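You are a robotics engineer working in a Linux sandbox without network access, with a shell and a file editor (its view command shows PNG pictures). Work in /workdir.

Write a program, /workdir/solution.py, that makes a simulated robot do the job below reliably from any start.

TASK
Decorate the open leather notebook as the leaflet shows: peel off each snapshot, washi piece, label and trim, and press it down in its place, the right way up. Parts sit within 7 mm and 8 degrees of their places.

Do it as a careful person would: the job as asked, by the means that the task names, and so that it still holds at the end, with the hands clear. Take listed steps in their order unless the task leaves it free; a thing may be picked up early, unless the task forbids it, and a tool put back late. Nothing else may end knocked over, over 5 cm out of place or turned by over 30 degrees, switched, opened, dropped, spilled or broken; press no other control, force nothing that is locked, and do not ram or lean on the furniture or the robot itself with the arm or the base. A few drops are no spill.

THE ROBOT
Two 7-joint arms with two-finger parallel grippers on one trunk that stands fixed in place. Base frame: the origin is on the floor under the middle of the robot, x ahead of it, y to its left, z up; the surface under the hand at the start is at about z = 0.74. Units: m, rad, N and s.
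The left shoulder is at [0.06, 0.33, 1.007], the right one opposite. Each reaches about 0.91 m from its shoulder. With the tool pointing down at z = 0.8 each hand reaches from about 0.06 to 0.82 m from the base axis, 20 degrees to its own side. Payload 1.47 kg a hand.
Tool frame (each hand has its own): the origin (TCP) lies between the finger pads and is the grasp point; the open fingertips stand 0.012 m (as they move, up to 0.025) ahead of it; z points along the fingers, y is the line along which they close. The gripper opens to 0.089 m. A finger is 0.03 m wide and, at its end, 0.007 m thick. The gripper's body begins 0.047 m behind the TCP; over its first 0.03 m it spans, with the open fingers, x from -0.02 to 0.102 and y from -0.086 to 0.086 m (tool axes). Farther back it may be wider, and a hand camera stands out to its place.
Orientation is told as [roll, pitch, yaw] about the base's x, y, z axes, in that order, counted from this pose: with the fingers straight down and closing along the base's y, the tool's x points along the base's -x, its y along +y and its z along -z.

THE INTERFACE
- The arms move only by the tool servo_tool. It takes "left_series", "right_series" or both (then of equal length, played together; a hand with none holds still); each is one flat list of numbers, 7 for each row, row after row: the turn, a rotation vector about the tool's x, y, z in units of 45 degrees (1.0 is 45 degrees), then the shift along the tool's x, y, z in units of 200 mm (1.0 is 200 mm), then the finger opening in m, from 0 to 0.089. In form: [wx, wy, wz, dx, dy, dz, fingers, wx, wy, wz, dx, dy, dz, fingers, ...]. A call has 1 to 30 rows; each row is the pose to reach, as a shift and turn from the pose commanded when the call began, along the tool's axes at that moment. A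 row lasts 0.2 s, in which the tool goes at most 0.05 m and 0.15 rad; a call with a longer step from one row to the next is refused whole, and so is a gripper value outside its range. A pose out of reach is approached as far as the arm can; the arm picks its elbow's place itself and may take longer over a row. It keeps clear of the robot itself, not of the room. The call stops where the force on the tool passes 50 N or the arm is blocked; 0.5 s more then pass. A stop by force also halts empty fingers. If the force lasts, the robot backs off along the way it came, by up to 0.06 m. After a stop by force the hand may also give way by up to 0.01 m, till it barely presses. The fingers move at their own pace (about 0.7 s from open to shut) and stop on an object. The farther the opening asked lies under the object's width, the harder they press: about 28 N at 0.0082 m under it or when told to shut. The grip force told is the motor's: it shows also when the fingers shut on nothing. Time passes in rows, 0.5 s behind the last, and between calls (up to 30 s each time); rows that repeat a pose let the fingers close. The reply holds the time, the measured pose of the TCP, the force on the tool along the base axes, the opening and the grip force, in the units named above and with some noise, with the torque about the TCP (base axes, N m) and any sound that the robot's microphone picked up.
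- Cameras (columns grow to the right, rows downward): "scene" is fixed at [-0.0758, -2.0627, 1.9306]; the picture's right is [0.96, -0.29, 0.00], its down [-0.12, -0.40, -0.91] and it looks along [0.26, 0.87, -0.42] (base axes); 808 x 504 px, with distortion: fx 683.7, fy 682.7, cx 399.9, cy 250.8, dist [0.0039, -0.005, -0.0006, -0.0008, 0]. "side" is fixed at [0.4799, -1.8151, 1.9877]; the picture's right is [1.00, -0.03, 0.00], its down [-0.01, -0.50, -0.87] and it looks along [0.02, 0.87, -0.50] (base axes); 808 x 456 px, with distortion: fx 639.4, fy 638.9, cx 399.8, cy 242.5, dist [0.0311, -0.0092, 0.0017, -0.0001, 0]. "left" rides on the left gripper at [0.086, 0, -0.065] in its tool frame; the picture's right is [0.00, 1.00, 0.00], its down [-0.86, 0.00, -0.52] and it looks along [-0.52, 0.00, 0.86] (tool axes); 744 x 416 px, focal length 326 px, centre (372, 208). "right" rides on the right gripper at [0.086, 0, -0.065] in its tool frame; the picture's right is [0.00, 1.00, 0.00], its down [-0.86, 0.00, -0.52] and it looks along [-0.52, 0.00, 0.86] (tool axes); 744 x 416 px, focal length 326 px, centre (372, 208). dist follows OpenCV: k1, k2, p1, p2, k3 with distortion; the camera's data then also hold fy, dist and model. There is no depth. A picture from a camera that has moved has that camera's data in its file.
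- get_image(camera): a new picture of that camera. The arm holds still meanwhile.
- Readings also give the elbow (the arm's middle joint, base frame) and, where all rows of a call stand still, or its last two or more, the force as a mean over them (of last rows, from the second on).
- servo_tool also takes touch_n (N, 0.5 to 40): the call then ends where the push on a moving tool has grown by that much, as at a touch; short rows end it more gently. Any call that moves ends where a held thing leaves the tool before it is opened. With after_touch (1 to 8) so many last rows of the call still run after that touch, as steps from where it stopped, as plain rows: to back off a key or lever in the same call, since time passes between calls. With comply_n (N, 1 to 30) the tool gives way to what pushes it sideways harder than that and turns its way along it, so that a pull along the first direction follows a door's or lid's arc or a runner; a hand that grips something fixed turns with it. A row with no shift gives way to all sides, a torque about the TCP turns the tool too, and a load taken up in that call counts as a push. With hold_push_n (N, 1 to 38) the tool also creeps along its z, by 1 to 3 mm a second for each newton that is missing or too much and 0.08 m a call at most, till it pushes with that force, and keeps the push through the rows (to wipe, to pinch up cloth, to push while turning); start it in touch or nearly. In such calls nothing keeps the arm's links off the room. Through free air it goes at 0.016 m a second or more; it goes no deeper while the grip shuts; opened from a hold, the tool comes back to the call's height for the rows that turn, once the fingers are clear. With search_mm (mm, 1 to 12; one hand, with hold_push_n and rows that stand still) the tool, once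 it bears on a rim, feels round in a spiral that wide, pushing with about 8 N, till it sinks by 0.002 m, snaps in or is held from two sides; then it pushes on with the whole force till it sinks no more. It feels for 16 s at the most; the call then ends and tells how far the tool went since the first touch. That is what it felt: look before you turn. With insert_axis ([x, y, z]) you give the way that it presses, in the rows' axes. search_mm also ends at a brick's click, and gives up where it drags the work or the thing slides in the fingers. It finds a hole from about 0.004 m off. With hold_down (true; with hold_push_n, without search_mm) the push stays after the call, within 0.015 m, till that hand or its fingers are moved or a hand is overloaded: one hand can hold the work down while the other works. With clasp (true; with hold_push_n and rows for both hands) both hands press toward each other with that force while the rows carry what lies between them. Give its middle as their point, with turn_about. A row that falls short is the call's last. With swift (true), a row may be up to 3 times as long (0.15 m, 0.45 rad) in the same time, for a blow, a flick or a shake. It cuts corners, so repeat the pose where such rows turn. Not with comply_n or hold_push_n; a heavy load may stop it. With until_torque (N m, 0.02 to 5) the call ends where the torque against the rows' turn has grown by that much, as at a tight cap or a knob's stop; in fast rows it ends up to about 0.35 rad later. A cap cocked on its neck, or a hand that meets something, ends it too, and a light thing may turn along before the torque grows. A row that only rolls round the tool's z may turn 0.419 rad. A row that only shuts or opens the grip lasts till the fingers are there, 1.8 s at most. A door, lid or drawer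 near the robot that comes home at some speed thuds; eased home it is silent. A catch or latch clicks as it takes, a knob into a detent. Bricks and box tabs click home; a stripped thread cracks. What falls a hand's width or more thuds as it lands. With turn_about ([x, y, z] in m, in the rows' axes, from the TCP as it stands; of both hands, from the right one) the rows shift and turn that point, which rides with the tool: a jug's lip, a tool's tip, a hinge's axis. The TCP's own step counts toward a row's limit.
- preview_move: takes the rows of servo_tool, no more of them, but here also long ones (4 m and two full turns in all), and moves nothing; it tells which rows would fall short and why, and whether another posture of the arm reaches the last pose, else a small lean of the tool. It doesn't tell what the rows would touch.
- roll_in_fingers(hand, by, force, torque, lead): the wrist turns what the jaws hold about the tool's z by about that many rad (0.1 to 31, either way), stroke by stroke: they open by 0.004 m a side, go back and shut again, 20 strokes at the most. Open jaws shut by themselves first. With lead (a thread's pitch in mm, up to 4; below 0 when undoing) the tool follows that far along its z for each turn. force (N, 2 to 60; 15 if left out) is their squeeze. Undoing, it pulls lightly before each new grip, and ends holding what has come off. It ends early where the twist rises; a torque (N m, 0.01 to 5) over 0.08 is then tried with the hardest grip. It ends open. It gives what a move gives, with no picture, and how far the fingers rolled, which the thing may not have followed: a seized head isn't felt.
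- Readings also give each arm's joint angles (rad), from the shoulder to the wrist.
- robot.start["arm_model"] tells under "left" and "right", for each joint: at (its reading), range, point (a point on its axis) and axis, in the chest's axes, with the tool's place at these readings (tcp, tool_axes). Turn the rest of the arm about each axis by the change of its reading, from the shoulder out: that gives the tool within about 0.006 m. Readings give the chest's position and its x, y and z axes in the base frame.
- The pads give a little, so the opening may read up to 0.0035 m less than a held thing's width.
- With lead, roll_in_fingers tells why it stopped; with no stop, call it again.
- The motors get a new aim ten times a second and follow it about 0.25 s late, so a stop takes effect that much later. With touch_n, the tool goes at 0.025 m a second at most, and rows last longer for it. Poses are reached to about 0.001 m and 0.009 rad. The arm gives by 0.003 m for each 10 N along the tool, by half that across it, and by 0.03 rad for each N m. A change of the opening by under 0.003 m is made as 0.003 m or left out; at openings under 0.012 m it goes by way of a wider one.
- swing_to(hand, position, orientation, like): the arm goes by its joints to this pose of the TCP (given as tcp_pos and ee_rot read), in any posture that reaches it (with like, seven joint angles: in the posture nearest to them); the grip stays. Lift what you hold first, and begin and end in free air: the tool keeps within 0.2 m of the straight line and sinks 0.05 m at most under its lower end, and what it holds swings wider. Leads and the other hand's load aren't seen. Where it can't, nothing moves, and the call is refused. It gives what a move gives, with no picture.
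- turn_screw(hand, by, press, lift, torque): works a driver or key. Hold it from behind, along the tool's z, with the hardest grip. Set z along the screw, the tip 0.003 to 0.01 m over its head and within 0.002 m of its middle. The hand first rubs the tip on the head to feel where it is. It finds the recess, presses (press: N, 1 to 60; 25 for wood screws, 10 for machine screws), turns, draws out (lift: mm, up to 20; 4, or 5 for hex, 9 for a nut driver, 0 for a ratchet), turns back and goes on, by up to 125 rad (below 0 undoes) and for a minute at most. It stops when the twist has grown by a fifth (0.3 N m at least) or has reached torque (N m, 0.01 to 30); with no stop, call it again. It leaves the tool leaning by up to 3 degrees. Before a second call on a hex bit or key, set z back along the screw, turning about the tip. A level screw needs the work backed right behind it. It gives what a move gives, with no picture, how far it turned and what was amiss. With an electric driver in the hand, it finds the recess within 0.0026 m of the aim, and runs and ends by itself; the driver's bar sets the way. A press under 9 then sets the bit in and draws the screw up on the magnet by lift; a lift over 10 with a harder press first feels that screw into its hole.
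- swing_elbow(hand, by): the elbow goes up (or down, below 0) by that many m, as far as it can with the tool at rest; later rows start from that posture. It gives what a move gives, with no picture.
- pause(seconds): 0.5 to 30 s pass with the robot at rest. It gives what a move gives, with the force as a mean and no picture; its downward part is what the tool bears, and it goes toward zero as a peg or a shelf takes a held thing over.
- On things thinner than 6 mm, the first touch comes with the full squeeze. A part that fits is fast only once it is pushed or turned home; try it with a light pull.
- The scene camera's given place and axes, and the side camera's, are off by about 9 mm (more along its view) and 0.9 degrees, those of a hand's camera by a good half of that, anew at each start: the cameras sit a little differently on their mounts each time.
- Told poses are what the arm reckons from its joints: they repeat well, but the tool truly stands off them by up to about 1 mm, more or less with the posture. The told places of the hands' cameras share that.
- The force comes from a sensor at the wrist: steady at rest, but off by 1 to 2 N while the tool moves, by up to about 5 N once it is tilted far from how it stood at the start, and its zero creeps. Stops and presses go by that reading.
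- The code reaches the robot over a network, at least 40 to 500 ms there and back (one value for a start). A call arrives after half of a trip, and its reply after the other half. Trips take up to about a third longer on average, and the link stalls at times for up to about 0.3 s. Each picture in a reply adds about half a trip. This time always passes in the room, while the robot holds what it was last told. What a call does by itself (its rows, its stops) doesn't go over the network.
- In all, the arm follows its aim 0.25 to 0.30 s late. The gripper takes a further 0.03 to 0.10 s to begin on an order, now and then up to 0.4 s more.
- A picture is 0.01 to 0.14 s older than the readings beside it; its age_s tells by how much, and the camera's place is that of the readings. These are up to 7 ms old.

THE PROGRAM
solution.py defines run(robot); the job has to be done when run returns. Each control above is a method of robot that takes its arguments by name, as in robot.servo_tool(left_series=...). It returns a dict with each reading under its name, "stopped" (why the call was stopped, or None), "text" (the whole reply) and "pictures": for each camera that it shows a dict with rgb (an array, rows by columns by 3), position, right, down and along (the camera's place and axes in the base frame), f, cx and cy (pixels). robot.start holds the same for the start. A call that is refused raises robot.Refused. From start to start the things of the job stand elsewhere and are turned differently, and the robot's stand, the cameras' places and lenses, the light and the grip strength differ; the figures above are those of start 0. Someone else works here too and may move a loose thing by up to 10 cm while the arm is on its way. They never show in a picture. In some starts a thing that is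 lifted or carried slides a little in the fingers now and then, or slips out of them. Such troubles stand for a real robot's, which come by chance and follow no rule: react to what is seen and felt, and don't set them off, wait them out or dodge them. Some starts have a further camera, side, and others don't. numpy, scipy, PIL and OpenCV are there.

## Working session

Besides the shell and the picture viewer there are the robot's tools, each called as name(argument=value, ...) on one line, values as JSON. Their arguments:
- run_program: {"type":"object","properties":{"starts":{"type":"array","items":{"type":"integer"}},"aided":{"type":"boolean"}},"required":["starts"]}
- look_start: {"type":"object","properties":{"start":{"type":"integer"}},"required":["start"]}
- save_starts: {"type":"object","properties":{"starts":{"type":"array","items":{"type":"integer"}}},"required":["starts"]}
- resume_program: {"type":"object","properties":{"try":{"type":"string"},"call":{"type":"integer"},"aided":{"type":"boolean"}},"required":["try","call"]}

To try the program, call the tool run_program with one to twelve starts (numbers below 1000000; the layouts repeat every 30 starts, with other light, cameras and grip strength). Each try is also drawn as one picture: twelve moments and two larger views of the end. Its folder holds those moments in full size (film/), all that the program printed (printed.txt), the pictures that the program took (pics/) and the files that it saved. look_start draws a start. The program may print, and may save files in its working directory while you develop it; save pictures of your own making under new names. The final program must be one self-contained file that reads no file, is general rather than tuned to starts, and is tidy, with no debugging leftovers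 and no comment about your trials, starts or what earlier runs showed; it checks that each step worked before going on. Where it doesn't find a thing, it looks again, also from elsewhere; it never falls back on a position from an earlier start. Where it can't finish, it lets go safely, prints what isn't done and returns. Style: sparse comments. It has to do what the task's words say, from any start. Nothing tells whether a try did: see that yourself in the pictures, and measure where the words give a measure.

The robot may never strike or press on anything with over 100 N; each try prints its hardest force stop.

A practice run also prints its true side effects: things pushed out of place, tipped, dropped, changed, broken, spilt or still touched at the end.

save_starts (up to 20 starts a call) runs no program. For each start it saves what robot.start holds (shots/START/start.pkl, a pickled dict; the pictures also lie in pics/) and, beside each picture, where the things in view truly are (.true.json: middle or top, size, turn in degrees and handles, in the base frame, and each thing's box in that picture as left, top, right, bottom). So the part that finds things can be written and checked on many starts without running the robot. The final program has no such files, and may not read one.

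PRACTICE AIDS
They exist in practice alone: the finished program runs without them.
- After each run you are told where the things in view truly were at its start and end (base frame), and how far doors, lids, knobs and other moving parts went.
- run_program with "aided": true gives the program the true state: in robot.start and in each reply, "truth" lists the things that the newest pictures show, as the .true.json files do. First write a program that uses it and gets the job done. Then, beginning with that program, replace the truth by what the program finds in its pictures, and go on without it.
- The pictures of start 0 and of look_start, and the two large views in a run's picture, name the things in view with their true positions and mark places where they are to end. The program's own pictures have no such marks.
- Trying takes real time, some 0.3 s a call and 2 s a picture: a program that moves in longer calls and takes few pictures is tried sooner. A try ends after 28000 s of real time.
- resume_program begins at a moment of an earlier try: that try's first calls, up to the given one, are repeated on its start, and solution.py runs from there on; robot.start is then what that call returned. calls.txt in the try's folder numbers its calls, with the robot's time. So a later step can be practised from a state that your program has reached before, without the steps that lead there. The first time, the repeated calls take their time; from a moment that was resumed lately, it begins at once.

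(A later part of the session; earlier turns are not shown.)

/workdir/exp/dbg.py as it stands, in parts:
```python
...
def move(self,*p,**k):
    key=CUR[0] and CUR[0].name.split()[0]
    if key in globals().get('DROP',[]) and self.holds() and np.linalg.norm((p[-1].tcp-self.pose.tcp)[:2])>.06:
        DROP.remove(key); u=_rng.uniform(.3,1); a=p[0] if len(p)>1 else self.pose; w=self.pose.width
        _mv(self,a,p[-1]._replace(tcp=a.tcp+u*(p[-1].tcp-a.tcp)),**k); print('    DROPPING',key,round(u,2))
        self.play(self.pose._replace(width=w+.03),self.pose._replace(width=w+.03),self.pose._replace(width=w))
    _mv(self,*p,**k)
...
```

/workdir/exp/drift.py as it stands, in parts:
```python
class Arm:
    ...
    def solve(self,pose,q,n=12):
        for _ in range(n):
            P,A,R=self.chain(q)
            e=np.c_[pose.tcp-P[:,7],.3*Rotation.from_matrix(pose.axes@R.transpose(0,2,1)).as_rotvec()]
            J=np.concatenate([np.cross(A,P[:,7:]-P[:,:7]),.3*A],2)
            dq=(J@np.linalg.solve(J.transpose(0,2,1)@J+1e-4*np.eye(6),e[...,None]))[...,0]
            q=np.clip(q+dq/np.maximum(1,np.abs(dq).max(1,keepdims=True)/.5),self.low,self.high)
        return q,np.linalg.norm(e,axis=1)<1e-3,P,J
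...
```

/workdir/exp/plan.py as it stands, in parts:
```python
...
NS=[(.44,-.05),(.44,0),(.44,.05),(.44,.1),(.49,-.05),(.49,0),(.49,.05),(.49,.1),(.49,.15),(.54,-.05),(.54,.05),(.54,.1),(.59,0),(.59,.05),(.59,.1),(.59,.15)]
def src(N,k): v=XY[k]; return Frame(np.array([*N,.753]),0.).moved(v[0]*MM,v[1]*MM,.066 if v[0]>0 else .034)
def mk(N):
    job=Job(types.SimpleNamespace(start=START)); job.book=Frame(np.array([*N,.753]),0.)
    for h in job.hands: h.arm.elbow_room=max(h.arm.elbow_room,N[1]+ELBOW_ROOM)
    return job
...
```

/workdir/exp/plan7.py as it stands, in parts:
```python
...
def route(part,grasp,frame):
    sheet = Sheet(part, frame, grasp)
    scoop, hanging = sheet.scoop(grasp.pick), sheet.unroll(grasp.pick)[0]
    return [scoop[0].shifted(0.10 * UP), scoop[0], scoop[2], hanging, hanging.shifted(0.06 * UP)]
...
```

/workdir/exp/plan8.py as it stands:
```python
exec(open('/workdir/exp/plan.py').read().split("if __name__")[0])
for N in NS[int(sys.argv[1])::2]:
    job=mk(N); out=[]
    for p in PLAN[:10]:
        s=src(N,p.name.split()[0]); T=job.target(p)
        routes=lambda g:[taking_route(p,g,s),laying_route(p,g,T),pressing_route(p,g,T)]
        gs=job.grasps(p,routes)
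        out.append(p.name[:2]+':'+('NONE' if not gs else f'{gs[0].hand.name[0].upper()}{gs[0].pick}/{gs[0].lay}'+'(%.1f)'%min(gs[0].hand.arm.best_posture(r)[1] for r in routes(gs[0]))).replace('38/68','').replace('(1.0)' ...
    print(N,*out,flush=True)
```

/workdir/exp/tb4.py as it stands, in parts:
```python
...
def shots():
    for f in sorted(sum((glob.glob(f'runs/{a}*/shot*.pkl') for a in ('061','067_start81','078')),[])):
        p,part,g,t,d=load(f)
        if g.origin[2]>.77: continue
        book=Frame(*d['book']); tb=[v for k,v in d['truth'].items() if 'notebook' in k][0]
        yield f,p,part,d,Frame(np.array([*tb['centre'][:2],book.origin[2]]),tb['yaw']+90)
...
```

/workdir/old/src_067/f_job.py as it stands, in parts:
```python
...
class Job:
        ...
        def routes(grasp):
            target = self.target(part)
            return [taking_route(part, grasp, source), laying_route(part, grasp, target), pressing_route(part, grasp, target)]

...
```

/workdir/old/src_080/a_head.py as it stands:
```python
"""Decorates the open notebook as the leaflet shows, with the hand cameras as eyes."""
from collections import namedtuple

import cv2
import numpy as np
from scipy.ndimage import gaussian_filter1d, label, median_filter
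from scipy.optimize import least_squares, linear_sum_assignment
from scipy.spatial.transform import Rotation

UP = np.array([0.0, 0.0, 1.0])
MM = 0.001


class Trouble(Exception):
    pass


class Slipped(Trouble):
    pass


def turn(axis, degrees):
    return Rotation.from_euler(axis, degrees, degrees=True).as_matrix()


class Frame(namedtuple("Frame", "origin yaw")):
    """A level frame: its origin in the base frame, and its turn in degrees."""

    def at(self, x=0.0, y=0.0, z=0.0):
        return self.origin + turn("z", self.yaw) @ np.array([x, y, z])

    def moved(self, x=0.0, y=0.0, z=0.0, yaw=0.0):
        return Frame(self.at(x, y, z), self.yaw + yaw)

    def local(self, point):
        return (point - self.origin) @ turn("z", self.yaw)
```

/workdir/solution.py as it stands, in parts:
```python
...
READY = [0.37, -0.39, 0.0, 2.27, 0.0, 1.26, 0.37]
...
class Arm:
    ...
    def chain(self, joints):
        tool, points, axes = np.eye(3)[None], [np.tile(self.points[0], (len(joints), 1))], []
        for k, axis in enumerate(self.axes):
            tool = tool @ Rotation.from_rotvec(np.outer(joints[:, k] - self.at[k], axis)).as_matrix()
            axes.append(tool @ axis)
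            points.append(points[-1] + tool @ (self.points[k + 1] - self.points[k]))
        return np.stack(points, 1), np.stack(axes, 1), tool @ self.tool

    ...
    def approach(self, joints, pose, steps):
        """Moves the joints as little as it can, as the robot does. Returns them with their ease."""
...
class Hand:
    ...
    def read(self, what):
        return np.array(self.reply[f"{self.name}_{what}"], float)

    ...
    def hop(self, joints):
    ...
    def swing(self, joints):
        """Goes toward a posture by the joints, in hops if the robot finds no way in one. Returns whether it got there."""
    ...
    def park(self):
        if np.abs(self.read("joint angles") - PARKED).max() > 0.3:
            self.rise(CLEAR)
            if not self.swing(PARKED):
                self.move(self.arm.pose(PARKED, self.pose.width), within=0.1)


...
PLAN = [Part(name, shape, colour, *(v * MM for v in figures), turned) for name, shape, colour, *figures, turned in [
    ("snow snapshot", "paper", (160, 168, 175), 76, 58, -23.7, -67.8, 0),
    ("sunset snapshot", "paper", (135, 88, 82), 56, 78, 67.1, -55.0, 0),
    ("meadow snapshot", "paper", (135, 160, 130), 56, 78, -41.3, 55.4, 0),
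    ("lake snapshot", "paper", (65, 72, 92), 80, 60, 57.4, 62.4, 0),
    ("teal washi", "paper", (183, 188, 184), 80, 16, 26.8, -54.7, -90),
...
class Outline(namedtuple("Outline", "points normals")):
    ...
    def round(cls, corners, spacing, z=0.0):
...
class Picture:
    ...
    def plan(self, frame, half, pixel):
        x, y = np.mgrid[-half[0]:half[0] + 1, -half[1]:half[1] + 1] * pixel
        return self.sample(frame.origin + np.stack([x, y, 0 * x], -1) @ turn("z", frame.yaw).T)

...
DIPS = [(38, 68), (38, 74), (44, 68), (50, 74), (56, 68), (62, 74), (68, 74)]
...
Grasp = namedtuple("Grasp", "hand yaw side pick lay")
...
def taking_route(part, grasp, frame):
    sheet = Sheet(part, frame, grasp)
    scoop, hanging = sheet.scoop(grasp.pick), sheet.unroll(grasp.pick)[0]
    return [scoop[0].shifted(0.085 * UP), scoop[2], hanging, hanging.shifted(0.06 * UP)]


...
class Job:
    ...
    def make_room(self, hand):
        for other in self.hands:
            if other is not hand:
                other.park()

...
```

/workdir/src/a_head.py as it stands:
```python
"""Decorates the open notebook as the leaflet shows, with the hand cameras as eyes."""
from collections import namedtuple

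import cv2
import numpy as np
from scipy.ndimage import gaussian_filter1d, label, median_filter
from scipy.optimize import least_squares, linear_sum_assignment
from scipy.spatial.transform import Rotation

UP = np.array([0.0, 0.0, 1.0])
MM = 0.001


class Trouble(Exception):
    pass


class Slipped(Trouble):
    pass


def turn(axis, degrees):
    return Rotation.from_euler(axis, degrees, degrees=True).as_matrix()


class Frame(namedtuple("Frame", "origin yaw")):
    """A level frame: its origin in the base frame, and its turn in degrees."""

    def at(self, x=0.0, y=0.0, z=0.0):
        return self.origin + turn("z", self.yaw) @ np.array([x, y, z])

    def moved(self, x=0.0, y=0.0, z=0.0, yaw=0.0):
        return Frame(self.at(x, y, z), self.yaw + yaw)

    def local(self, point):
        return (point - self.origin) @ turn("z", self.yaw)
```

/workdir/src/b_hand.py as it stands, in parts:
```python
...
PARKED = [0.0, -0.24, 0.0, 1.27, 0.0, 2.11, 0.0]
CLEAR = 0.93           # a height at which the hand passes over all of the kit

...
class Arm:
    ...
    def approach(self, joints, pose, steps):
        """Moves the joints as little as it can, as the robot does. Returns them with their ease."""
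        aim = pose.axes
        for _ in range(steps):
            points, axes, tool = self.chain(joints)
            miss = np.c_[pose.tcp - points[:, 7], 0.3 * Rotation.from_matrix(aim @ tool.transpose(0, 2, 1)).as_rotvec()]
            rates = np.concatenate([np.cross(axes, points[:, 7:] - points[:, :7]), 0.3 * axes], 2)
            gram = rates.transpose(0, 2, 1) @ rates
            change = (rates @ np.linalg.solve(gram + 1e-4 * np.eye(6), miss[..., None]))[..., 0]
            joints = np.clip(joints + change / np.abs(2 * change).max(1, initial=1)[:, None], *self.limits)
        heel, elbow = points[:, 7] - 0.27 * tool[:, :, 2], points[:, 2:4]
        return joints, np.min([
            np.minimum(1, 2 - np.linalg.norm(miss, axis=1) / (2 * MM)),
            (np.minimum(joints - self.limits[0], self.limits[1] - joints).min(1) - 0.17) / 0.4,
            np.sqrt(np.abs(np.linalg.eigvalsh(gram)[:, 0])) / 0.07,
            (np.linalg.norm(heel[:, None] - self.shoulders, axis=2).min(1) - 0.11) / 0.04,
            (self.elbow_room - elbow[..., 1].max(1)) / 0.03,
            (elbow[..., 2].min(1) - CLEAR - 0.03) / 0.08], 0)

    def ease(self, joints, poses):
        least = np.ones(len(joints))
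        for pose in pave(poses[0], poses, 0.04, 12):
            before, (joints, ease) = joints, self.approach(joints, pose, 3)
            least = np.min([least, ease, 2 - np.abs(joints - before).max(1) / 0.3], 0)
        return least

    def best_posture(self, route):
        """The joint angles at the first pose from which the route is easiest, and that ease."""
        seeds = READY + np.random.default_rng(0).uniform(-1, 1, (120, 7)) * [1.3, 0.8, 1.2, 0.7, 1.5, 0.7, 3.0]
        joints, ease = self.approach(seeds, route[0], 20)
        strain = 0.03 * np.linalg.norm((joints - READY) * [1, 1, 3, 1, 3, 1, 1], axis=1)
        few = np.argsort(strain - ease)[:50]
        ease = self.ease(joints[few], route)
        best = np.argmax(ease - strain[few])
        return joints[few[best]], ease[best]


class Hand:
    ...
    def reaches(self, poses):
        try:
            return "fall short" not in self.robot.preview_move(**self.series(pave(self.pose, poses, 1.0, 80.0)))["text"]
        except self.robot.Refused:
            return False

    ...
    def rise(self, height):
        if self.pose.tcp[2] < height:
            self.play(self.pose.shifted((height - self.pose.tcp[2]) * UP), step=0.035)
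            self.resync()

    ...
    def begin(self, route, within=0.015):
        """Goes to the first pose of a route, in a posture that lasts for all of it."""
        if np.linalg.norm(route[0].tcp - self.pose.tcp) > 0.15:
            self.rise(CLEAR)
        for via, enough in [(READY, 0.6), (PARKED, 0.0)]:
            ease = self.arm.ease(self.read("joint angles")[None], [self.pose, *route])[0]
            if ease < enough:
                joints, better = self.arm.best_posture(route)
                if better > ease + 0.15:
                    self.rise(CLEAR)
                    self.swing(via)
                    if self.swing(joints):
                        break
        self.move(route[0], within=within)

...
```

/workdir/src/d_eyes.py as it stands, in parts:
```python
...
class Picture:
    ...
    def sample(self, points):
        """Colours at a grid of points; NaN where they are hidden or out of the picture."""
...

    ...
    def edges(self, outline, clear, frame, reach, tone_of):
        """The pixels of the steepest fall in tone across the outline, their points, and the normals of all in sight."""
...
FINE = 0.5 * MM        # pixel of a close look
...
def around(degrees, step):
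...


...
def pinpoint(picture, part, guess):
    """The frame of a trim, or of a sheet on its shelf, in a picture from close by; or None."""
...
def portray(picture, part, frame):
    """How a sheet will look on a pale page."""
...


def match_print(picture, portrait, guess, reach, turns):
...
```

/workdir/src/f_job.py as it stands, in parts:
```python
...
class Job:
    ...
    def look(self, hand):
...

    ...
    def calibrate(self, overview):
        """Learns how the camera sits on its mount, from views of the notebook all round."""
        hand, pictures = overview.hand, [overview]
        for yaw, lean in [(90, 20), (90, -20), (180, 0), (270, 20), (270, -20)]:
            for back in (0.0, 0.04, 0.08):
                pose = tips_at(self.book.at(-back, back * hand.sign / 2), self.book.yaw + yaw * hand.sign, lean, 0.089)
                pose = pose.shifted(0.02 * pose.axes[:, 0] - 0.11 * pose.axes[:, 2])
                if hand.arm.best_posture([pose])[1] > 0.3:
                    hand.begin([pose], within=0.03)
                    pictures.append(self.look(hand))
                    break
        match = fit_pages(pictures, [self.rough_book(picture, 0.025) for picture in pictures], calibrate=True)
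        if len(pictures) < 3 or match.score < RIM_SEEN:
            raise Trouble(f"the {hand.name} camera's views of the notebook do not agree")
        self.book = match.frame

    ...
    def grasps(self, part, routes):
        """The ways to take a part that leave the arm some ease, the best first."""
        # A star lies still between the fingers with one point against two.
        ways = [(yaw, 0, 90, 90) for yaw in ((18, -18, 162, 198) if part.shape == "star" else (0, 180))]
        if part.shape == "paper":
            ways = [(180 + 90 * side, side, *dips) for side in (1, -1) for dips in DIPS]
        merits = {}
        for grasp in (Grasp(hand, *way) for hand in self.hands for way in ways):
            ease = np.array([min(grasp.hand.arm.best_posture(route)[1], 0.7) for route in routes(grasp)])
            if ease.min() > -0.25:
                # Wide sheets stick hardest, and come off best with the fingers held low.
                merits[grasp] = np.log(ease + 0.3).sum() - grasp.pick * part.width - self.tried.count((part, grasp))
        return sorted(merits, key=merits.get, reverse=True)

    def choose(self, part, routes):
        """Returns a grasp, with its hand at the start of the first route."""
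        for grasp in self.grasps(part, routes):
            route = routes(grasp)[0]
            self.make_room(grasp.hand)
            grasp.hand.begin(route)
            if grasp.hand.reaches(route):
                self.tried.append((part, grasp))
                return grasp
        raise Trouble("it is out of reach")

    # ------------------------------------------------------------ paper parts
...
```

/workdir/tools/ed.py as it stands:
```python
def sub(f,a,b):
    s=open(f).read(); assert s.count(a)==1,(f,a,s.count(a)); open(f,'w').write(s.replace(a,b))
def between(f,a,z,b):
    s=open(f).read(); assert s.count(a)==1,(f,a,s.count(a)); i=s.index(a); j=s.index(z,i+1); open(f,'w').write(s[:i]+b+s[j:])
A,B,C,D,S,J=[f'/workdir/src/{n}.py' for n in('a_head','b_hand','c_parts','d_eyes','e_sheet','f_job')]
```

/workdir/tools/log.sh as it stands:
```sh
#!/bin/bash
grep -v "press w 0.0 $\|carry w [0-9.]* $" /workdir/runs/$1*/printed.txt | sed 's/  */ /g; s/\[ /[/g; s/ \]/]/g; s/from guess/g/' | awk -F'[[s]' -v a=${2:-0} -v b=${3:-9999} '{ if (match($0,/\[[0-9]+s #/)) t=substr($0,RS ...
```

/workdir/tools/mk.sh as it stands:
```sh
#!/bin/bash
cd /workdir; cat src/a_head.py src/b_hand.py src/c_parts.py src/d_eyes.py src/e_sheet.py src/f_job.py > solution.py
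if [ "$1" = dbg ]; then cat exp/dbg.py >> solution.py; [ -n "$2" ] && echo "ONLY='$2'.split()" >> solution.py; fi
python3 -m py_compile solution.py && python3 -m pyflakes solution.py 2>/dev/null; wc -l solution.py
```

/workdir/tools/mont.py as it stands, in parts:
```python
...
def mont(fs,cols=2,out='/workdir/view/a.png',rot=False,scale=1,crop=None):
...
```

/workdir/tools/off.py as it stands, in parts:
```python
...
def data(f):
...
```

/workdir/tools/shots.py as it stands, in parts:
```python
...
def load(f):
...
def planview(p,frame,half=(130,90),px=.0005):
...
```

View /workdir/view/a.png

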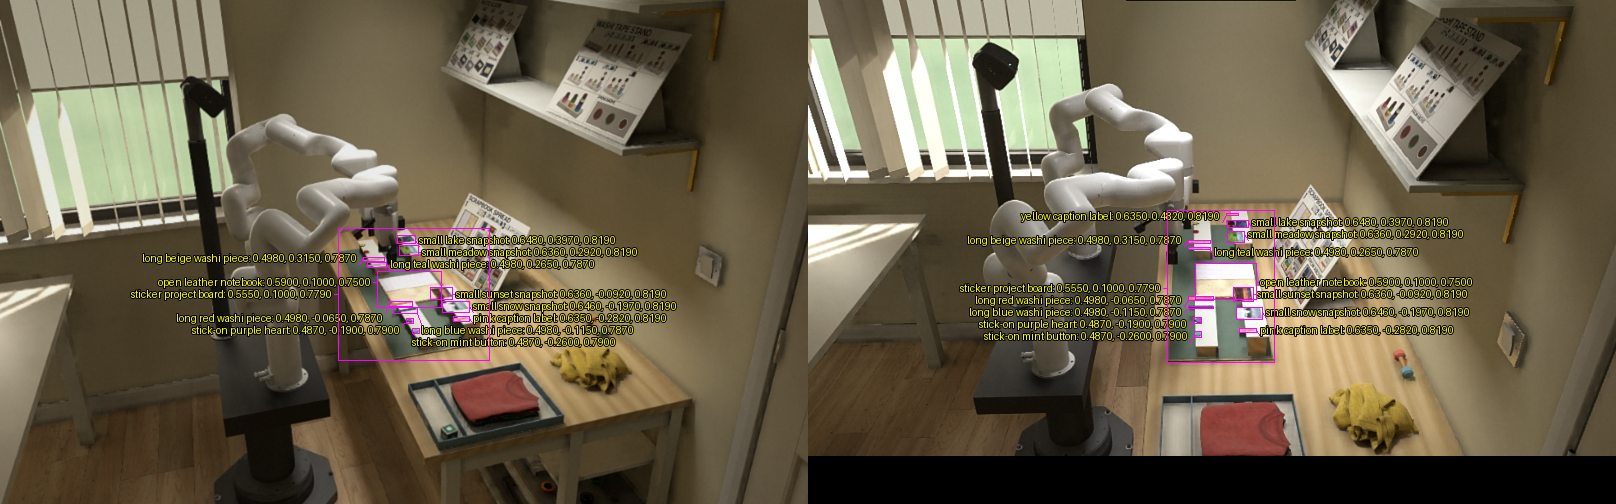

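```bash
cd /workdir && python3 - <<'E'
import json,numpy as np
A=[];b=[]
for n,(u,v) in (('scene',(205,170)),('side',(186,150))):
    c=json.load(open(f'start0/pics/000_{n}.json')); r=np.array(c['right'])*(u-c['cx'])/c['f']+np.array(c['down'])*(v-c['cy'])/c['f']+c['along']
    nrm=np.array([-r[1],r[0]]); A.append(nrm); b.append(nrm@c['position'][:2]); print(-c['position'][1]/r[1]*r+c['position'])
print(np.linalg.solve(A,b))
E
cat > exp/sw3.py <<'E'
exec(open('/workdir/exp/plan.py').read().split("if __name__")[0])
rng=np.random.default_rng(1); out=[]
while len(out)<170:
    N=NS[rng.integers(len(NS))]; job=mk(N); p=PLAN[rng.choice([0,1,2,3,4,5,6,7,4,5,6,7,8,9])]; h=rng.integers(2); side=rng.choice([1,-1])
    g=Grasp(job.hands[h],180+90*side,side,*DIPS[rng.integers(len(DIPS))]); r=taking_route(p,g,src(N,p.name.split()[0])); arm=g.hand.arm; arm.elbow_room=.46
    seeds=READY+rng.uniform(-1,1,(30,7))*[1.3,0.8,1.2,0.7,1.5,0.7,3.0]
    q,e=arm.approach(seeds,r[0],20); q=q[e>.2]
    if not len(q) or r[0].tcp[0]>.52: continue
    q=q[rng.integers(len(q))]; P,_,T=arm.chain(q[None]); P=P[0]
    pts=np.r_[np.linspace(P[3],P[5],8),[P[7]-.27*T[0,:,2]]]
    dm=np.linalg.norm(pts[:,:2]-(-.09,0),axis=1).min(); do=np.linalg.norm(pts-P[0]*(1,-1,1),axis=1).min()
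    if dm<.2 or do<.25 or rng.random()<.1: out.append((int(h),q.round(3).tolist()))
out.sort(); json.dump(out,open('exp/sw3.json','w')); print(sum(h for h,q in out))
E
python3 exp/sw3.py; tools/mk.sh >/dev/null; cat >> solution.py <<'E'
import json
def run(robot):
    job=Job(robot); res=[]
    for h,q in json.load(open('/workdir/exp/sw3.json')):
        hand=job.hands[h]; job.make_room(hand)
        if np.abs(hand.read('joint angles')-READY).max()>.2:
            hand.swing(READY)
            if np.abs(hand.read('joint angles')-READY).max()>.2: print('not back',q); hand.park()
        ok=hand.hop(np.array(q)); res.append((h,q,ok,hand.read('joint angles').tolist()))
        json.dump(res,open('res.json','w'))
    print(sum(r[2] for r in res),len(res))
E
```

```text
[-0.0749088   0.          1.29398215]
[-0.11248259  0.          1.27728691]
[-0.07495848 -0.11497641]
82
```

run_program(starts=[9], aided=true)

```text
start 9: the program ran to its end; ended at 756 s after 292 calls; force stops 0; side effects: none; picture: runs/082_start9/film.png
truly, at the start (base frame, m): small lake snapshot middle [0.648, 0.447, 0.819], turned -90.0 degrees; small meadow snapshot middle [0.636, 0.342, 0.819], turned -90.0 degrees; small sunset snapshot middle [0.636, -0.042, 0.819], turned -90.0 degrees; small snow snapshot middle [0.646, -0.147, 0.819], turned -90.0 degrees; long beige washi piece middle [0.498, 0.365, 0.787], turned 0.0 degrees; long teal washi piece middle [0.498, 0.315, 0.787], turned 0.0 degrees; long red washi piece middle [0.498, -0.015, 0.787], turned 0.0 degrees; long blue washi piece middle [0.498, -0.065, 0.787], turned 0.0 degrees; yellow caption label middle [0.635, 0.532, 0.819], turned 0.0 degrees; pink caption label middle [0.635, -0.232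, 0.819], turned 0.0 degrees; stick-on wax seal middle [0.487, 0.44, 0.79], turned -90.0 degrees; stick-on gold star middle [0.488, 0.51, 0.79], turned -90.0 degrees; stick-on purple heart middle [0.487, -0.14, 0.79], turned -90.0 degrees; stick-on mint button middle [0.487, -0.21, 0.79], turned -90.0 degrees; sticker project board middle [0.555, 0.15, 0.779], turned -90.0 degrees; open leather notebook middle [0.59, 0.15, 0.75], turned -90.0 degrees
truly, at the end (base frame, m): small lake snapshot middle [0.648, 0.447, 0.819], turned -90.0 degrees; small meadow snapshot middle [0.636, 0.342, 0.819], turned -90.0 degrees; small sunset snapshot middle [0.636, -0.042, 0.819], turned -90.0 degrees; small snow snapshot middle [0.646, -0.147, 0.819], turned -90.0 degrees; long beige washi piece middle [0.498, 0.365, 0.787], turned 0.0 degrees; long teal washi piece middle [0.498, 0.315, 0.787], turned 0.0 degrees; long red washi piece middle [0.498, -0.015, 0.787], turned 0.0 degrees; long blue washi piece middle [0.498, -0.065, 0.787], turned 0.0 degrees; yellow caption label middle [0.635, 0.532, 0.819], turned 0.0 degrees; pink caption label middle [0.635, -0.232, 0.819], turned 0.0 degrees; stick-on wax seal middle [0.487, 0.44, 0.79], turned -90.0 degrees; stick-on gold star middle [0.488, 0.51, 0.79], turned -90.0 degrees; stick-on purple heart middle [0.487, -0.14, 0.79], turned -90.0 degrees; stick-on mint button middle [0.487, -0.21, 0.79], turned -90.0 degrees
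118 170
```

```bash
cd /workdir && cat > exp/sw4.py <<'E'
exec(open('/workdir/exp/plan.py').read().split("if __name__")[0])
R=json.load(open('runs/082_start9/res.json')); job=mk((.59,.15)); rows=[]
for h,q,ok,got in R:
    q=np.array(q); P,A,T=job.hands[h].arm.chain(q[None]); P=P[0]; T=T[0]
    links=np.r_[np.linspace(P[2],P[3],2),np.linspace(P[3],P[5],6),[P[6]]]; heel=P[7]-.27*T[:,2]
    sh=P[0]*(1,-1,1)
    dm=np.linalg.norm(links[:,:2]-(-.1,0),axis=1); 
    rows.append((ok,h,dm.min(),dm.argmin(),np.linalg.norm(heel-sh),np.linalg.norm(links-sh,axis=1).min(),np.linalg.norm(heel-P[0]),ok and np.abs(q-got).max(),*q))
rows=np.array(rows,float); np.save('/tmp/rows.npy',rows)
for c,name,edges in((2,'mast',[0,.06,.08,.1,.11,.12,.13,.14,.16,.2,1]),(4,'heel-other',[0,.14,.16,.18,.2,.22,.25,.3,1]),(5,'link-other',[0,.12,.14,.16,.18,.2,.22,.25,.3,1])):
    m=np.ones(len(rows),bool) if c==2 else rows[:,2]>.13
    print(name,*['%.2f:%d/%d'%(a,rows[m&(rows[:,c]>a)&(rows[:,c]<=b),0].sum(),(m&(rows[:,c]>a)&(rows[:,c]<=b)).sum()) for a,b in zip(edges,edges[1:])])
print(rows[(rows[:,0]==0)&(rows[:,2]>.12)][:,1:])
print('moved off',np.sort(rows[:,7])[-8:])
E
python3 exp/sw4.py
```

```text
mast 0.00:0/4 0.06:4/15 0.08:8/19 0.10:4/7 0.11:7/9 0.12:5/5 0.13:4/6 0.14:16/18 0.16:24/34 0.20:46/53
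heel-other 0.00:2/5 0.14:0/5 0.16:5/9 0.18:8/8 0.20:2/2 0.22:24/24 0.25:6/6 0.30:43/52
link-other 0.00:0/2 0.12:0/0 0.14:1/4 0.16:4/5 0.18:3/9 0.20:4/4 0.22:21/21 0.25:13/13 0.30:44/53
[[ 0.    0.16  0.    0.14  0.09  0.55  0.   -1.5  -1.07  2.74  0.95  2.53 -1.12  0.15]
 [ 0.    0.14  1.    0.63  0.51  0.21  0.   -0.71 -1.    1.31  2.88  1.93  0.44  0.56]
 [ 0.    0.17  1.    0.59  0.52  0.25  0.   -0.5  -1.12  1.17  2.9   1.31  0.66  1.17]
 [ 0.    0.19  3.    0.53  0.5   0.25  0.   -0.36 -1.05  1.31  2.88  1.31  0.44  1.39]
 [ 0.    0.19  3.    0.53  0.5   0.25  0.   -0.36 -1.05  1.31  2.88  1.31  0.44  1.39]
 [ 0.    0.19  4.    0.51  0.47  0.21  0.   -0.32 -0.95  1.57  2.9   1.76  0.07  1.19]
 [ 0.    0.2   4.    0.47  0.47  0.26  0.   -0.31 -0.87  1.44  2.86  1.03  0.14  1.78]
 [ 0.    0.2   4.    0.46  0.39  0.24  0.   -0.3  -0.56  1.46  2.56  2.64 -0.39  0.1 ]
 [ 0.    0.23  6.    0.17  0.2   0.5   0.    0.61  0.49  0.97  2.02 -1.4   1.36 -2.44]
 [ 0.    0.26  4.    0.14  0.15  0.61  0.    0.9   0.67  0.7   1.55 -1.2   1.29 -2.72]
 [ 0.    0.25  5.    0.17  0.18  0.56  0.    0.91  0.47  0.57  1.8  -1.09  1.14 -2.7 ]
 [ 0.    0.22  5.    0.13  0.16  0.55  0.    0.99  0.52  0.58  1.82 -1.3   1.28 -2.52]
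 [ 0.    0.19  4.    0.13  0.16  0.55  0.    1.48  0.45 -0.01  1.84 -1.08  1.08  0.56]
 [ 0.    0.2   3.    0.14  0.19  0.55  0.    1.66  0.49 -0.35  1.83 -0.99  0.91  0.45]
 [ 1.    0.16  0.    0.14  0.09  0.55  0.   -1.51 -1.07  2.77  0.95  2.49 -1.13  0.17]
 [ 1.    0.15  3.    0.14  0.19  0.55  0.   -1.07 -0.64  2.28  1.86 -0.65  0.73  0.28]
 [ 1.    0.13  1.    0.56  0.48  0.25  0.   -0.62 -1.28  1.34  2.81  1.62  0.62  1.06]
 [ 1.    0.19  4.    0.47  0.47  0.26  0.   -0.32 -0.91  1.46  2.85  1.12  0.17  1.72]
 [ 1.    0.26  5.    0.14  0.19  0.55  0.    0.87  0.55  0.61  1.8  -1.36  1.24  0.58]
 [ 1.    0.21  5.    0.18  0.2   0.5   0.    1.2   0.32  0.28  2.04 -1.19  1.11  0.64]
 [ 1.    0.19  5.    0.18  0.2   0.5   0.    1.73  0.32 -0.32  2.05 -1.05  0.97  0.58]]
moved off [0.08 0.08 0.08 0.08 0.08 0.11 0.12 0.25]
```

```bash
cd /workdir && python3 - <<'E'
import numpy as np
np.set_printoptions(precision=2,suppress=True,linewidth=200)
r=np.load('/tmp/rows.npy'); m=(r[:,0]==1)&((r[:,6]<.3)|(r[:,11]>2.7)|(r[:,2]<.1)); print(r[m][:,1:])
E
cat > /tmp/e.py <<'E'
exec(open('/workdir/tools/ed.py').read())
sub(B,'''        heel, elbow = points[:, 7] - 0.27 * tool[:, :, 2], points[:, 2:4]
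''','''        heel, elbow = points[:, 7] - 0.27 * tool[:, :, 2], points[:, 2:4]
        forearm = np.linspace(points[:, 2], points[:, 5], 7, axis=1)
''')
sub(B,"(np.linalg.norm(heel[:, None] - self.shoulders, axis=2).min(1) - 0.11) / 0.04,","""(np.linalg.norm(heel[:, None] - self.shoulders, axis=2).min(1) - 0.13) / 0.07,
            (np.linalg.norm(forearm[..., :2] - MAST, axis=2).min(1) - 0.08) / 0.06,""")
sub(B,"CLEAR = 0.93 ","MAST = (-0.10, 0.0)    # the robot's own, between its arms\nCLEAR = 0.93 ")
E
python3 /tmp/e.py; (python3 exp/plan8.py 0 > /tmp/p0.txt & python3 exp/plan8.py 1 > /tmp/p1.txt; wait); cat /tmp/p0.txt /tmp/p1.txt | sort
```

```text
[[ 0.    0.1   0.    0.24  0.25  0.62  0.04 -1.2  -1.19  1.86  1.51  0.41  0.64  2.57]
 [ 0.    0.08  0.    0.26  0.22  0.63  0.03 -1.18 -1.65  1.28  1.41  1.32  1.26  2.15]
 [ 0.    0.08  0.    0.18  0.18  0.65  0.   -1.17 -1.5   1.55  1.28  0.84  0.95  2.47]
 [ 0.    0.07  0.    0.69  0.39  0.26  0.08 -1.1  -1.62  1.02  2.88  1.34  1.5   0.71]
 [ 0.    0.14  0.    0.72  0.5   0.29  0.06 -1.09 -0.87  1.16  2.69  1.59  0.64 -2.66]
 [ 0.    0.09  1.    0.2   0.18  0.62  0.03 -1.   -1.18  1.77  1.51  0.7   0.98  2.45]
 [ 0.    0.1   1.    0.24  0.28  0.52  0.03 -0.91 -1.1   1.83  1.99  0.4   0.41  2.58]
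 [ 0.    0.13  1.    0.69  0.5   0.28  0.05 -0.86 -1.01  1.03  2.78  1.32  0.74  0.79]
 [ 0.    0.17  1.    0.7   0.56  0.26  0.04 -0.66 -0.9   0.87  2.9   1.1   0.65  0.88]
 [ 0.    0.21  1.    0.67  0.57  0.2   0.01 -0.63 -0.66  1.    2.86  2.06  0.23  0.06]
 [ 0.    0.17  1.    0.62  0.53  0.26  0.02 -0.6  -0.93  1.1   2.83  1.36  0.46  0.96]
 [ 0.    0.25  1.    0.7   0.61  0.27  0.03 -0.48 -0.55  0.74  2.86  1.08  0.23  0.85]
 [ 0.    0.21  6.    0.45  0.41  0.23  0.02 -0.32 -0.32  1.75  2.75  1.87 -0.62  1.06]
 [ 0.    0.17  5.    0.45  0.38  0.23  0.07 -0.3  -0.69  1.6   2.62  2.51 -0.35  0.4 ]
 [ 0.    0.32  0.    0.69  0.7   0.23  0.25 -0.17 -0.3   0.09  2.58 -2.74 -0.18  1.13]
 [ 1.    0.1   0.    0.22  0.21  0.66  0.03 -1.23 -1.23  1.83  1.28  0.52  0.88  2.56]
 [ 1.    0.08  0.    0.22  0.2   0.66  0.01 -1.21 -1.42  1.59  1.25  0.85  1.    2.42]
 [ 1.    0.1   0.    0.24  0.25  0.62  0.02 -1.19 -1.18  1.86  1.53  0.4   0.62  2.57]
 [ 1.    0.08  0.    0.34  0.28  0.58  0.   -1.09 -1.47  1.39  1.69  1.32  1.38  1.92]
 [ 1.    0.08  0.    0.18  0.2   0.62  0.02 -1.08 -1.36  1.76  1.51  0.62  0.72 -0.59]
 [ 1.    0.09  0.    0.26  0.25  0.59  0.03 -1.07 -1.25  1.73  1.64  0.82  0.81 -0.87]
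 [ 1.    0.18  0.    0.75  0.56  0.25  0.04 -0.84 -0.78  0.81  2.85  1.44  0.53  0.38]
 [ 1.    0.15  1.    0.63  0.52  0.26  0.05 -0.66 -1.03  1.13  2.83  1.43  0.56  0.92]
 [ 1.    0.17  1.    0.43  0.46  0.31  0.06 -0.63 -0.78  1.64  2.73  0.57 -0.09  2.2 ]
 [ 1.    0.18  1.    0.43  0.47  0.31  0.04 -0.63 -0.75  1.38  2.73 -0.6  -0.09 -0.02]
 [ 1.    0.16  1.    0.65  0.54  0.27  0.01 -0.63 -0.99  1.    2.87  1.15  0.71  1.03]
 [ 1.    0.18  1.    0.43  0.47  0.31  0.03 -0.63 -0.76  1.41  2.75 -0.41 -0.09 -0.18]
 [ 1.    0.19  1.    0.44  0.47  0.33  0.05 -0.61 -0.67  1.49  2.71  0.3   0.01 -0.84]
 [ 1.    0.19  1.    0.48  0.5   0.27  0.07 -0.6  -0.67  1.55  2.86  0.56 -0.22  2.11]
 [ 1.    0.17  5.    0.4   0.34  0.28  0.02 -0.53 -0.52  1.91  2.5   2.21 -0.52  0.73]
 [ 1.    0.19  3.    0.41  0.44  0.29  0.07 -0.35 -0.86  1.49  2.84  0.38  0.03  2.46]
 [ 1.    0.24  6.    0.4   0.41  0.27  0.01  0.43 -0.65  0.86  2.9  -0.82  0.52  0.38]
 [ 1.    0.44  0.    0.69  0.71  0.18  0.01  0.56 -0.77 -0.88  2.9  -2.11  0.26  0.01]
 [ 1.    0.45  0.    0.7   0.72  0.22  0.03  0.59 -0.78 -0.88  2.9  -1.71  0.32 -0.36]
 [ 1.    0.4   3.    0.62  0.62  0.32  0.03  0.65 -0.48 -0.33  2.77 -0.56  0.53 -0.8 ]
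 [ 1.    0.47  0.    0.72  0.74  0.29  0.05  0.9  -0.63 -1.04  2.69 -1.47  0.38  2.63]]
(0.44, -0.05) sn:L(0.5) su:L(0.9) me:L(0.8) la:R(0.9) te:L(0.7) be:R50/74(0.7) bl:L68/74(0.7) re:L62/74(0.7) pi:R38/74(0.6) ye:R(0.7)
(0.44, 0) sn:L(0.7) su:L me:L(0.7) la:R(0.7) te:R50/74(0.7) be:R62/74(0.7) bl:L62/74(0.7) re:L50/74(0.7) pi:R44/68(0.5) ye:L62/74(0.8)
(0.44, 0.05) sn:L(0.9) su:L(0.9) me:R(0.9) la:R(0.5) te:R62/74(0.7) be:R68/74(0.8) bl:L50/74(0.7) re:L(0.7) pi:L38/74(0.7) ye:L(0.5)
(0.44, 0.1) sn:L(0.8) su:L(0.9) me:R(0.7) la:L38/74(0.4) te:R68/74(0.8) be:R68/74(0.7) bl:L38/74(0.8) re:L(0.8) pi:R(0.4) ye:L38/74(0.5)
(0.49, -0.05) sn:R38/74(0.5) su:L(0.9) me:L(0.7) la:R te:R be:R(0.7) bl:L62/74 re:L56/68(0.9) pi:R(0.8) ye:L(0.6)
(0.49, 0) sn:L su:L me:R la:R te:R(0.7) be:R56/68(0.9) bl:L56/68(0.9) re:L(0.7) pi:R(0.7) ye:L38/74(0.5)
(0.49, 0.05) sn:L su:L(0.8) me:R la:L(0.6) te:R56/68(0.9) be:R62/74(0.9) bl:L(0.7) re:L(0.9) pi:R(0.6) ye:L(0.6)
(0.49, 0.1) sn:L(0.9) su:L(0.8) me:R la:L(0.5) te:R62/74 be:L68/74(0.1) bl:L(0.9) re:L(0.9) pi:R(0.7) ye:L(0.8)
(0.49, 0.15) sn:L38/74(0.7) su:L me:L38/74(0.4) la:L38/74(0.7) te:R62/74(0.8) be:L68/74(0.1) bl:L(0.7) re:L pi:L38/74(0.7) ye:L(0.7)
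(0.54, -0.05) sn:R(0.7) su:R me:L(0.9) la:L(0.9) te:L(0.9) be:R bl:L50/74(0.8) re:L44/68(0.8) pi:R ye:L(0.9)
(0.54, 0.05) sn:L su:L(0.7) me:L(0.8) la:L(0.9) te:R44/68(0.8) be:L68/74(0.6) bl:L(0.9) re:L pi:R(0.9) ye:L(0.7)
(0.54, 0.1) sn:L su:L(0.9) me:L38/74(0.7) la:L(0.9) te:R50/74(0.8) be:L68/74(0.5) bl:L re:L pi:L38/74(0.9) ye:L(0.8)
(0.59, 0) sn:R su:R(0.9) me:L la:L te:R(0.9) be:L44/68(0.7) bl:L(0.9) re:L(0.8) pi:R ye:L
(0.59, 0.05) sn:L(0.8) su:R(0.6) me:L(0.9) la:L te:R38/74(0.8) be:L44/68(0.5) bl:L(0.8) re:L pi:R ye:L
(0.59, 0.1) sn:L(0.9) su:L(0.9) me:L(0.8) la:L te:L44/68(0.5) be:L44/68(0.4) bl:L re:L pi:R ye:L(0.9)
(0.59, 0.15) sn:L su:L me:L38/74(0.8) la:L(0.8) te:L44/68(0.4) be:L62/74(0.7) bl:L re:L pi:L(0.9) ye:L
```

```bash
cd /workdir && cat > /tmp/e.py <<'E'
exec(open('/workdir/tools/ed.py').read())
sub(B,'''    def best_posture(self, route):
        """The joint angles at the first pose from which the route is easiest, and that ease."""''','''    def postures(self, route):
        """Joint angles at the first pose of the route, the best first, and the route's ease from each."""''')
sub(B,'''        best = np.argmax(ease - strain[few])
        return joints[few[best]], ease[best]
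''','''        order = np.argsort(strain[few] - ease)
        return joints[few[order]], ease[order]

    def best_ease(self, route):
        return self.postures(route)[1][0]
''')
between(B,'        for via, enough in','        self.move(route[0], within=within)','''        ease = self.arm.ease(self.read("joint angles")[None], [self.pose, *route])[0]
        if ease < 0.6:
            postures, eases = self.arm.postures(route)
            if eases[0] > ease + 0.15:
                self.rise(CLEAR)
                self.swing(READY)
                if not any(self.hop(joints) for joints in postures[eases > min(eases[0], 0.7) - 0.2][:8]):
                    self.swing(postures[0])
''')
sub(J,"hand.arm.best_posture([pose])[1] > 0.3","hand.arm.best_ease([pose]) > 0.3")
sub(J,"min(grasp.hand.arm.best_posture(route)[1], 0.7)","min(grasp.hand.arm.best_ease(route), 0.7)")
sub(J,'''            route = routes(grasp)[0]
            self.make_room(grasp.hand)
            grasp.hand.begin(route)
            if grasp.hand.reaches(route):
                self.tried.append((part, grasp))
                return grasp
''','''            route = routes(grasp)[0]
            self.tried.append((part, grasp))
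            self.make_room(grasp.hand)
            with suppress(Trouble):
                grasp.hand.begin(route)
                if grasp.hand.reaches(route):
                    return grasp
''')
sub(A,"from collections import namedtuple\n","from collections import namedtuple\nfrom contextlib import suppress\n")
E
python3 /tmp/e.py; sed -i 's/best_posture(r)\[1\]/best_ease(r)/' exp/plan*.py; tools/log.sh 081_start115 335 440; grep -n " 38[0-9]\.\| 39[0-5]\." runs/081_start115/calls.txt
```

```text
 [350s #195] onpage [0. 1. 0.] 0.0 TRUE OFF [-0.4 1.6 0.] 0.0
[363s #199] teal washi right 270 1 62 74
 [363s #200] pinpoint 0.47 g [0.5 0.5 0.] -0.5 err [-1.5 -0.2 -0.2] -0.3 
 [378s #207] peel w 0.3 q [1. 0.9 0.6 0.9 -0.9 1.4 -0.1] 
 [387s #212] flat [-0.5 0.5 0.] 1.0
 [387s #212] lay w 0.3 
 STOP 393.8 stopped in row 4 (right hand): the force on the tool passed its limit at 50 N (the readings are from after the stop); the commanded pose is now the measured one
teal washi: the right hand was stopped: stopped in row 4 (right hand): the force on the tool passed its limit at 50 N (the readings are from after the stop); the commanded pose is now the me
[412s #227] spot_book True 0.63 [-3. 0. -0.2] 0.0
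 shelved 8 of 9 missing ['pink label'] max err 2.021785498685733
[434s #236] teal washi left 270 1 38 68
 [435s #238] onpage [2. -1. 0.] 0.0 TRUE OFF [0.3 0.2 0.] 0.0
208:208 382.0 s servo_tool
209:209 382.0 s get_image
210:210 383.7 s servo_tool
211:211 387.3 s servo_tool
212:212 387.4 s get_image
213:213 390.5 s servo_tool
214:214 392.5 s servo_tool
215:215 393.8 s servo_tool
216:216 395.0 s servo_tool
```

```bash
cd /workdir && cat > exp/fl.py <<'E'
exec(open('/workdir/tools/shots.py').read())
ims=[]; rows=[]
for f in sorted(sum((glob.glob(f'runs/{a}*/shot*.pkl') for a in sys.argv[1].split(',')),[])):
    p,part,g,t,d=load(f)
    if part.shape!='paper': continue
    if g.origin[2]>.77:
        r=pinpoint(p,part,g); look=portray(p,part,r); continue
    if d['kind']!='flat': continue
    L=look.copy(); L[:len(L)//3+7]=0
    t=t.moved(-part.length/6*(1-np.cos(np.radians(70))))
    m=match_print(p,L,g,18*MM,around(16,1)); e=t.local(m.frame.origin)[:2]*1e3
    seen=np.isfinite(p.plan(t,np.array(L.shape[:2])//2,FINE)[len(L)//3+7:,:,0]).mean()
    key=f[5:8]+f.split('start')[1].split('/')[0]+f[-7:-4]
    if np.hypot(*e)>2.5 or abs(m.frame.yaw-t.yaw)>2.5 or 'label' in part.name: print(key,part.name[:6],'seen %.2f score %.2f'%(seen,m.score),'true',(g.local(t.origin)[:2]*1e3).round(1),round(t.yaw-g.yaw,1),'err',e.round(1),round(m.frame.yaw-t.yaw,1))
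    if key in sys.argv[2:]:
        im=planview(p,g,(110,70),.0004); ims.append(cv2.resize((255*(im/255)**.7).astype(np.uint8),None,fx=1.6,fy=1.6))
if ims: mont(ims,len(ims))
E
python3 exp/fl.py 078_start91,081,061,067_start81
```

```text
06147006 sunset seen 0.58 score 0.72 true [-6.2 -0.2] 0.1 err [ 6.7 -1.3] 0.9
06147018 teal w seen 0.85 score 0.68 true [-0.8  1.2] 0.0 err [ 2.8 -0.7] -0.0
06147030 red wa seen 0.82 score 0.72 true [1.4 1.5] 0.4 err [ 3.1 -0.5] -0.4
06147035 pink l seen 0.56 score 0.75 true [0.6 1.6] -0.5 err [ 1.9 -0.5] 0.5
06147039 yellow seen 0.63 score 0.87 true [-1.   3.7] -0.5 err [ 2.5 -0.7] 0.5
06147040 yellow seen 0.63 score 0.81 true [-3.1 -0.1] 1.5 err [2.6 0. ] -0.5
06781011 meadow seen 0.64 score 0.60 true [-6.2 -3.2] -0.1 err [7.7 0.8] 0.1
06781012 meadow seen 0.68 score 0.62 true [-5.8 -4.5] 0.4 err [7.3 1.9] -0.4
06781013 meadow seen 0.74 score 0.63 true [-6.1 -3.5] -0.3 err [7.5 1. ] 0.3
06781038 pink l seen 0.55 score 0.73 true [-1.3 -0.9] 0.1 err [0.3 1.4] -0.1
06781042 yellow seen 0.54 score 0.49 true [-0.8 -2.4] 0.1 err [1.1 0.4] -5.1
07891026 blue w seen 0.85 score 0.85 true [-1.  -0.1] 0.4 err [-1.5  3.1] -0.4
07891027 blue w seen 0.86 score 0.84 true [ 2.9 -2.2] 0.3 err [-1.8  2.7] -0.3
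07891035 pink l seen 0.63 score 0.60 true [ 1.4 -0.4] 0.5 err [-1.9 -0.6] -1.5
07891039 yellow seen 0.56 score 0.66 true [-2.5  0.5] -0.9 err [0.4 1.5] 1.9
081111010 meadow seen 0.60 score 0.55 true [-6.8 -1.4] 0.9 err [ 4.8 -0.2] 0.1
081111024 blue w seen 0.81 score 0.81 true [0.4 0.5] -0.5 err [-2.9 -3. ] 0.5
081111025 blue w seen 0.81 score 0.82 true [2.4 3.4] -0.5 err [-2.4 -2.4] -0.5
081111034 pink l seen 0.58 score 0.65 true [0.3 1.7] -0.4 err [-0.6  0.8] -4.6
081111035 pink l seen 0.58 score 0.70 true [1.8 1. ] 2.7 err [-1.2  0.5] -4.7
081111039 yellow seen 0.62 score 0.82 true [-0.8  0.8] -0.5 err [-1.7  1.6] 1.5
081111040 yellow seen 0.60 score 0.74 true [ 1.3 -0.4] -1.4 err [-0.2 -0.5] 6.4
081111041 yellow seen 0.60 score 0.76 true [ 0.4 -0.3] -4.4 err [-0.5  0.2] 4.4
081115015 lake s seen 0.82 score 0.69 true [1.1 1.2] 0.6 err [-2.6  1.3] 0.4
081115035 pink l seen 0.50 score 0.30 true [-3.6 -0.6] 0.6 err [ 0.6 -0.1] 2.4
081115039 yellow seen 0.49 score 0.43 true [-3.7 -0.2] 0.2 err [ 1.9 -4.5] 15.8
081115040 yellow seen 0.48 score 0.57 true [0.7 3.1] -9.7 err [-0.7  2.8] -0.3
081115041 yellow seen 0.50 score 0.57 true [-0.6 -3. ] -3.6 err [-0.5  2. ] 0.6
08180002 snow s seen 0.84 score 0.50 true [-1.3  2.7] 0.1 err [ 0.3 -3.2] -0.1
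08180006 sunset seen 0.63 score 0.72 true [-7.5  1.6] 0.8 err [ 6.  -0.2] -0.8
08180036 pink l seen 0.57 score 0.48 true [-1.6  0.1] 0.2 err [-1.5  0.8] 1.8
08180040 yellow seen 0.57 score 0.67 true [-3.1  0.4] 1.3 err [0.1 2.1] -0.3
08180041 yellow seen 0.58 score 0.65 true [-1.4 -0.8] 0.3 err [0.4 1.8] -0.3
08199002 snow s seen 0.82 score 0.49 true [-3.1  2.6] -0.1 err [ 2.1 -1.6] 1.1
08199006 sunset seen 0.60 score 0.75 true [-6.1  1.2] -0.1 err [ 5.6 -0.2] 1.1
08199018 teal w seen 0.86 score 0.53 true [ 0.6 -0.3] 0.1 err [-1.6  2.7] 0.9
08199022 beige  seen 0.88 score 0.68 true [ 0.3 -0. ] 0.1 err [-3.3  1.5] 0.9
08199030 red wa seen 0.84 score 0.52 true [-0.2 -0.4] -0.3 err [0.2 0.4] 3.3
08199034 pink l seen 0.55 score 0.31 true [-3.5 -0. ] -0.2 err [-1.1  0.7] 4.2
08199038 yellow seen 0.60 score 0.65 true [-1.6  0.2] 0.7 err [-0.   2.2] 2.3
```

```bash
cd /workdir && cat > exp/fl2.py <<'E'
exec(open('/workdir/tools/shots.py').read())
SL=[0]
def plan(self,frame,half,pixel):
    x,y=np.mgrid[-half[0]:half[0]+1,-half[1]:half[1]+1]*pixel
    return self.sample(frame.origin+np.stack([x,y,SL[0]*x],-1)@turn('z',frame.yaw).T)
Picture.plan=plan
rows={}
models=[(2.5,2.5),(1,1),(0,0),(2.5,0),(5,0)]
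for f in sorted(sum((glob.glob(f'runs/{a}*/shot*.pkl') for a in ('078_start91','081')),[])):
    p,part,g,t,d=load(f)
    if part.shape!='paper': continue
    if g.origin[2]>.77:
        SL[0]=0; r=pinpoint(p,part,g); look=portray(p,part,r); continue
    if d['kind']!='flat': continue
    L=look.copy(); L[:len(L)//3+7]=0
    book=Frame(*d['book']); tb=[v for k,v in d['truth'].items() if 'notebook' in k][0]; tb=Frame(np.array([*tb['centre'][:2],book.origin[2]]),tb['yaw']+90)
    T=tb.moved(part.x,part.y,yaw=part.turn); ty=T.local(t.origin)[1]*1e3; tyaw=t.yaw-T.yaw
    G=book.moved(part.x,part.y,yaw=part.turn); side=np.sign(G.local(p.told[0])[1]); out=[]
    for zh,ze in models:
        SL[0]=(ze-zh)*MM/(part.length*2/3); z0=zh*MM+SL[0]*part.length/6
        m=match_print(p,L,G.moved(z=z0),10*MM,around(10,1)); e=G.local(m.frame.origin)*1e3
        out.append((e[0],(e[1]-ty)*side,(m.frame.yaw-G.yaw-tyaw)*side,m.score))
    rows.setdefault(part.name.split()[1] if part.length>.06 or part.width<.03 else 'short',[]).append(out)
for k,v in rows.items():
    v=np.array(v); print(k,len(v))
    for i,m in enumerate(models): print('  ',m,'mean',v[:,i].mean(0),'std',v[:,i].std(0))
print(np.array(rows['label'])[:,:,2].T.round())
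E
python3 exp/fl2.py
```

```text
snapshot 10
   (2.5, 2.5) mean [-1.61  0.39  0.7   0.59] std [0.95 1.38 0.64 0.09]
   (1, 1) mean [-0.5  -0.64  0.6   0.61] std [0.72 1.33 0.66 0.09]
   (0, 0) mean [ 0.22 -1.49  0.9   0.62] std [0.7  1.25 0.54 0.09]
   (2.5, 0) mean [-0.4  -0.45  0.9   0.65] std [0.45 1.06 0.54 0.1 ]
   (5, 0) mean [-1.06  0.6   0.8   0.62] std [0.42 0.88 0.6  0.1 ]
short 11
   (2.5, 2.5) mean [-1.73  1.28  0.18  0.66] std [1.03 0.43 0.72 0.07]
   (1, 1) mean [-0.68  0.32  0.36  0.66] std [0.88 0.41 0.64 0.07]
   (0, 0) mean [ 0.   -0.31  0.27  0.64] std [1.02 0.43 0.62 0.06]
   (2.5, 0) mean [-0.23  0.28  0.09  0.63] std [0.98 0.58 0.67 0.06]
   (5, 0) mean [-0.18  1.01  0.    0.6 ] std [1.   0.72 0.6  0.06]
washi 25
   (2.5, 2.5) mean [-1.37  0.87  0.88  0.67] std [1.62 1.14 0.99 0.11]
   (1, 1) mean [-0.28 -0.3   0.76  0.66] std [1.66 1.1  1.21 0.11]
   (0, 0) mean [ 0.47 -1.35  1.04  0.65] std [1.65 1.58 1.87 0.11]
   (2.5, 0) mean [ 0.32  0.25 -1.08  0.65] std [1.66 1.15 1.26 0.1 ]
   (5, 0) mean [ 0.66  1.78 -3.28  0.64] std [1.87 1.17 1.28 0.1 ]
label 16
   (2.5, 2.5) mean [-1.37  0.15  2.06  0.6 ] std [1.37 1.25 2.63 0.14]
   (1, 1) mean [-0.37 -1.13  1.81  0.59] std [1.27 1.12 2.27 0.14]
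   (0, 0) mean [ 0.24 -1.99  1.56  0.59] std [1.35 1.28 2.4  0.14]
   (2.5, 0) mean [-0.   -1.    0.12  0.59] std [1.45 1.77 3.66 0.13]
   (5, 0) mean [-0.22  0.18 -2.    0.57] std [1.68 1.91 4.77 0.13]
[[-0.  2.  6.  5.  1.  7.  6.  2. -1.  0.  0.  1. -1. -1.  4.  2.]
 [ 1.  2.  5.  5.  0.  6.  3.  2. -2.  0.  0.  1.  0.  0.  5.  1.]
 [ 1.  3.  5.  2.  0.  6.  5.  3. -2. -1.  0.  0. -2.  0.  3.  2.]
 [-2. -1.  4.  1. -3.  3.  2.  4. 10. -1. -5. -3. -3. -3.  0. -1.]
 [-5. -4. -1. -1. -6.  1. -1.  3.  8.  8. -7. -6. -8. -6. -3. -4.]]
```

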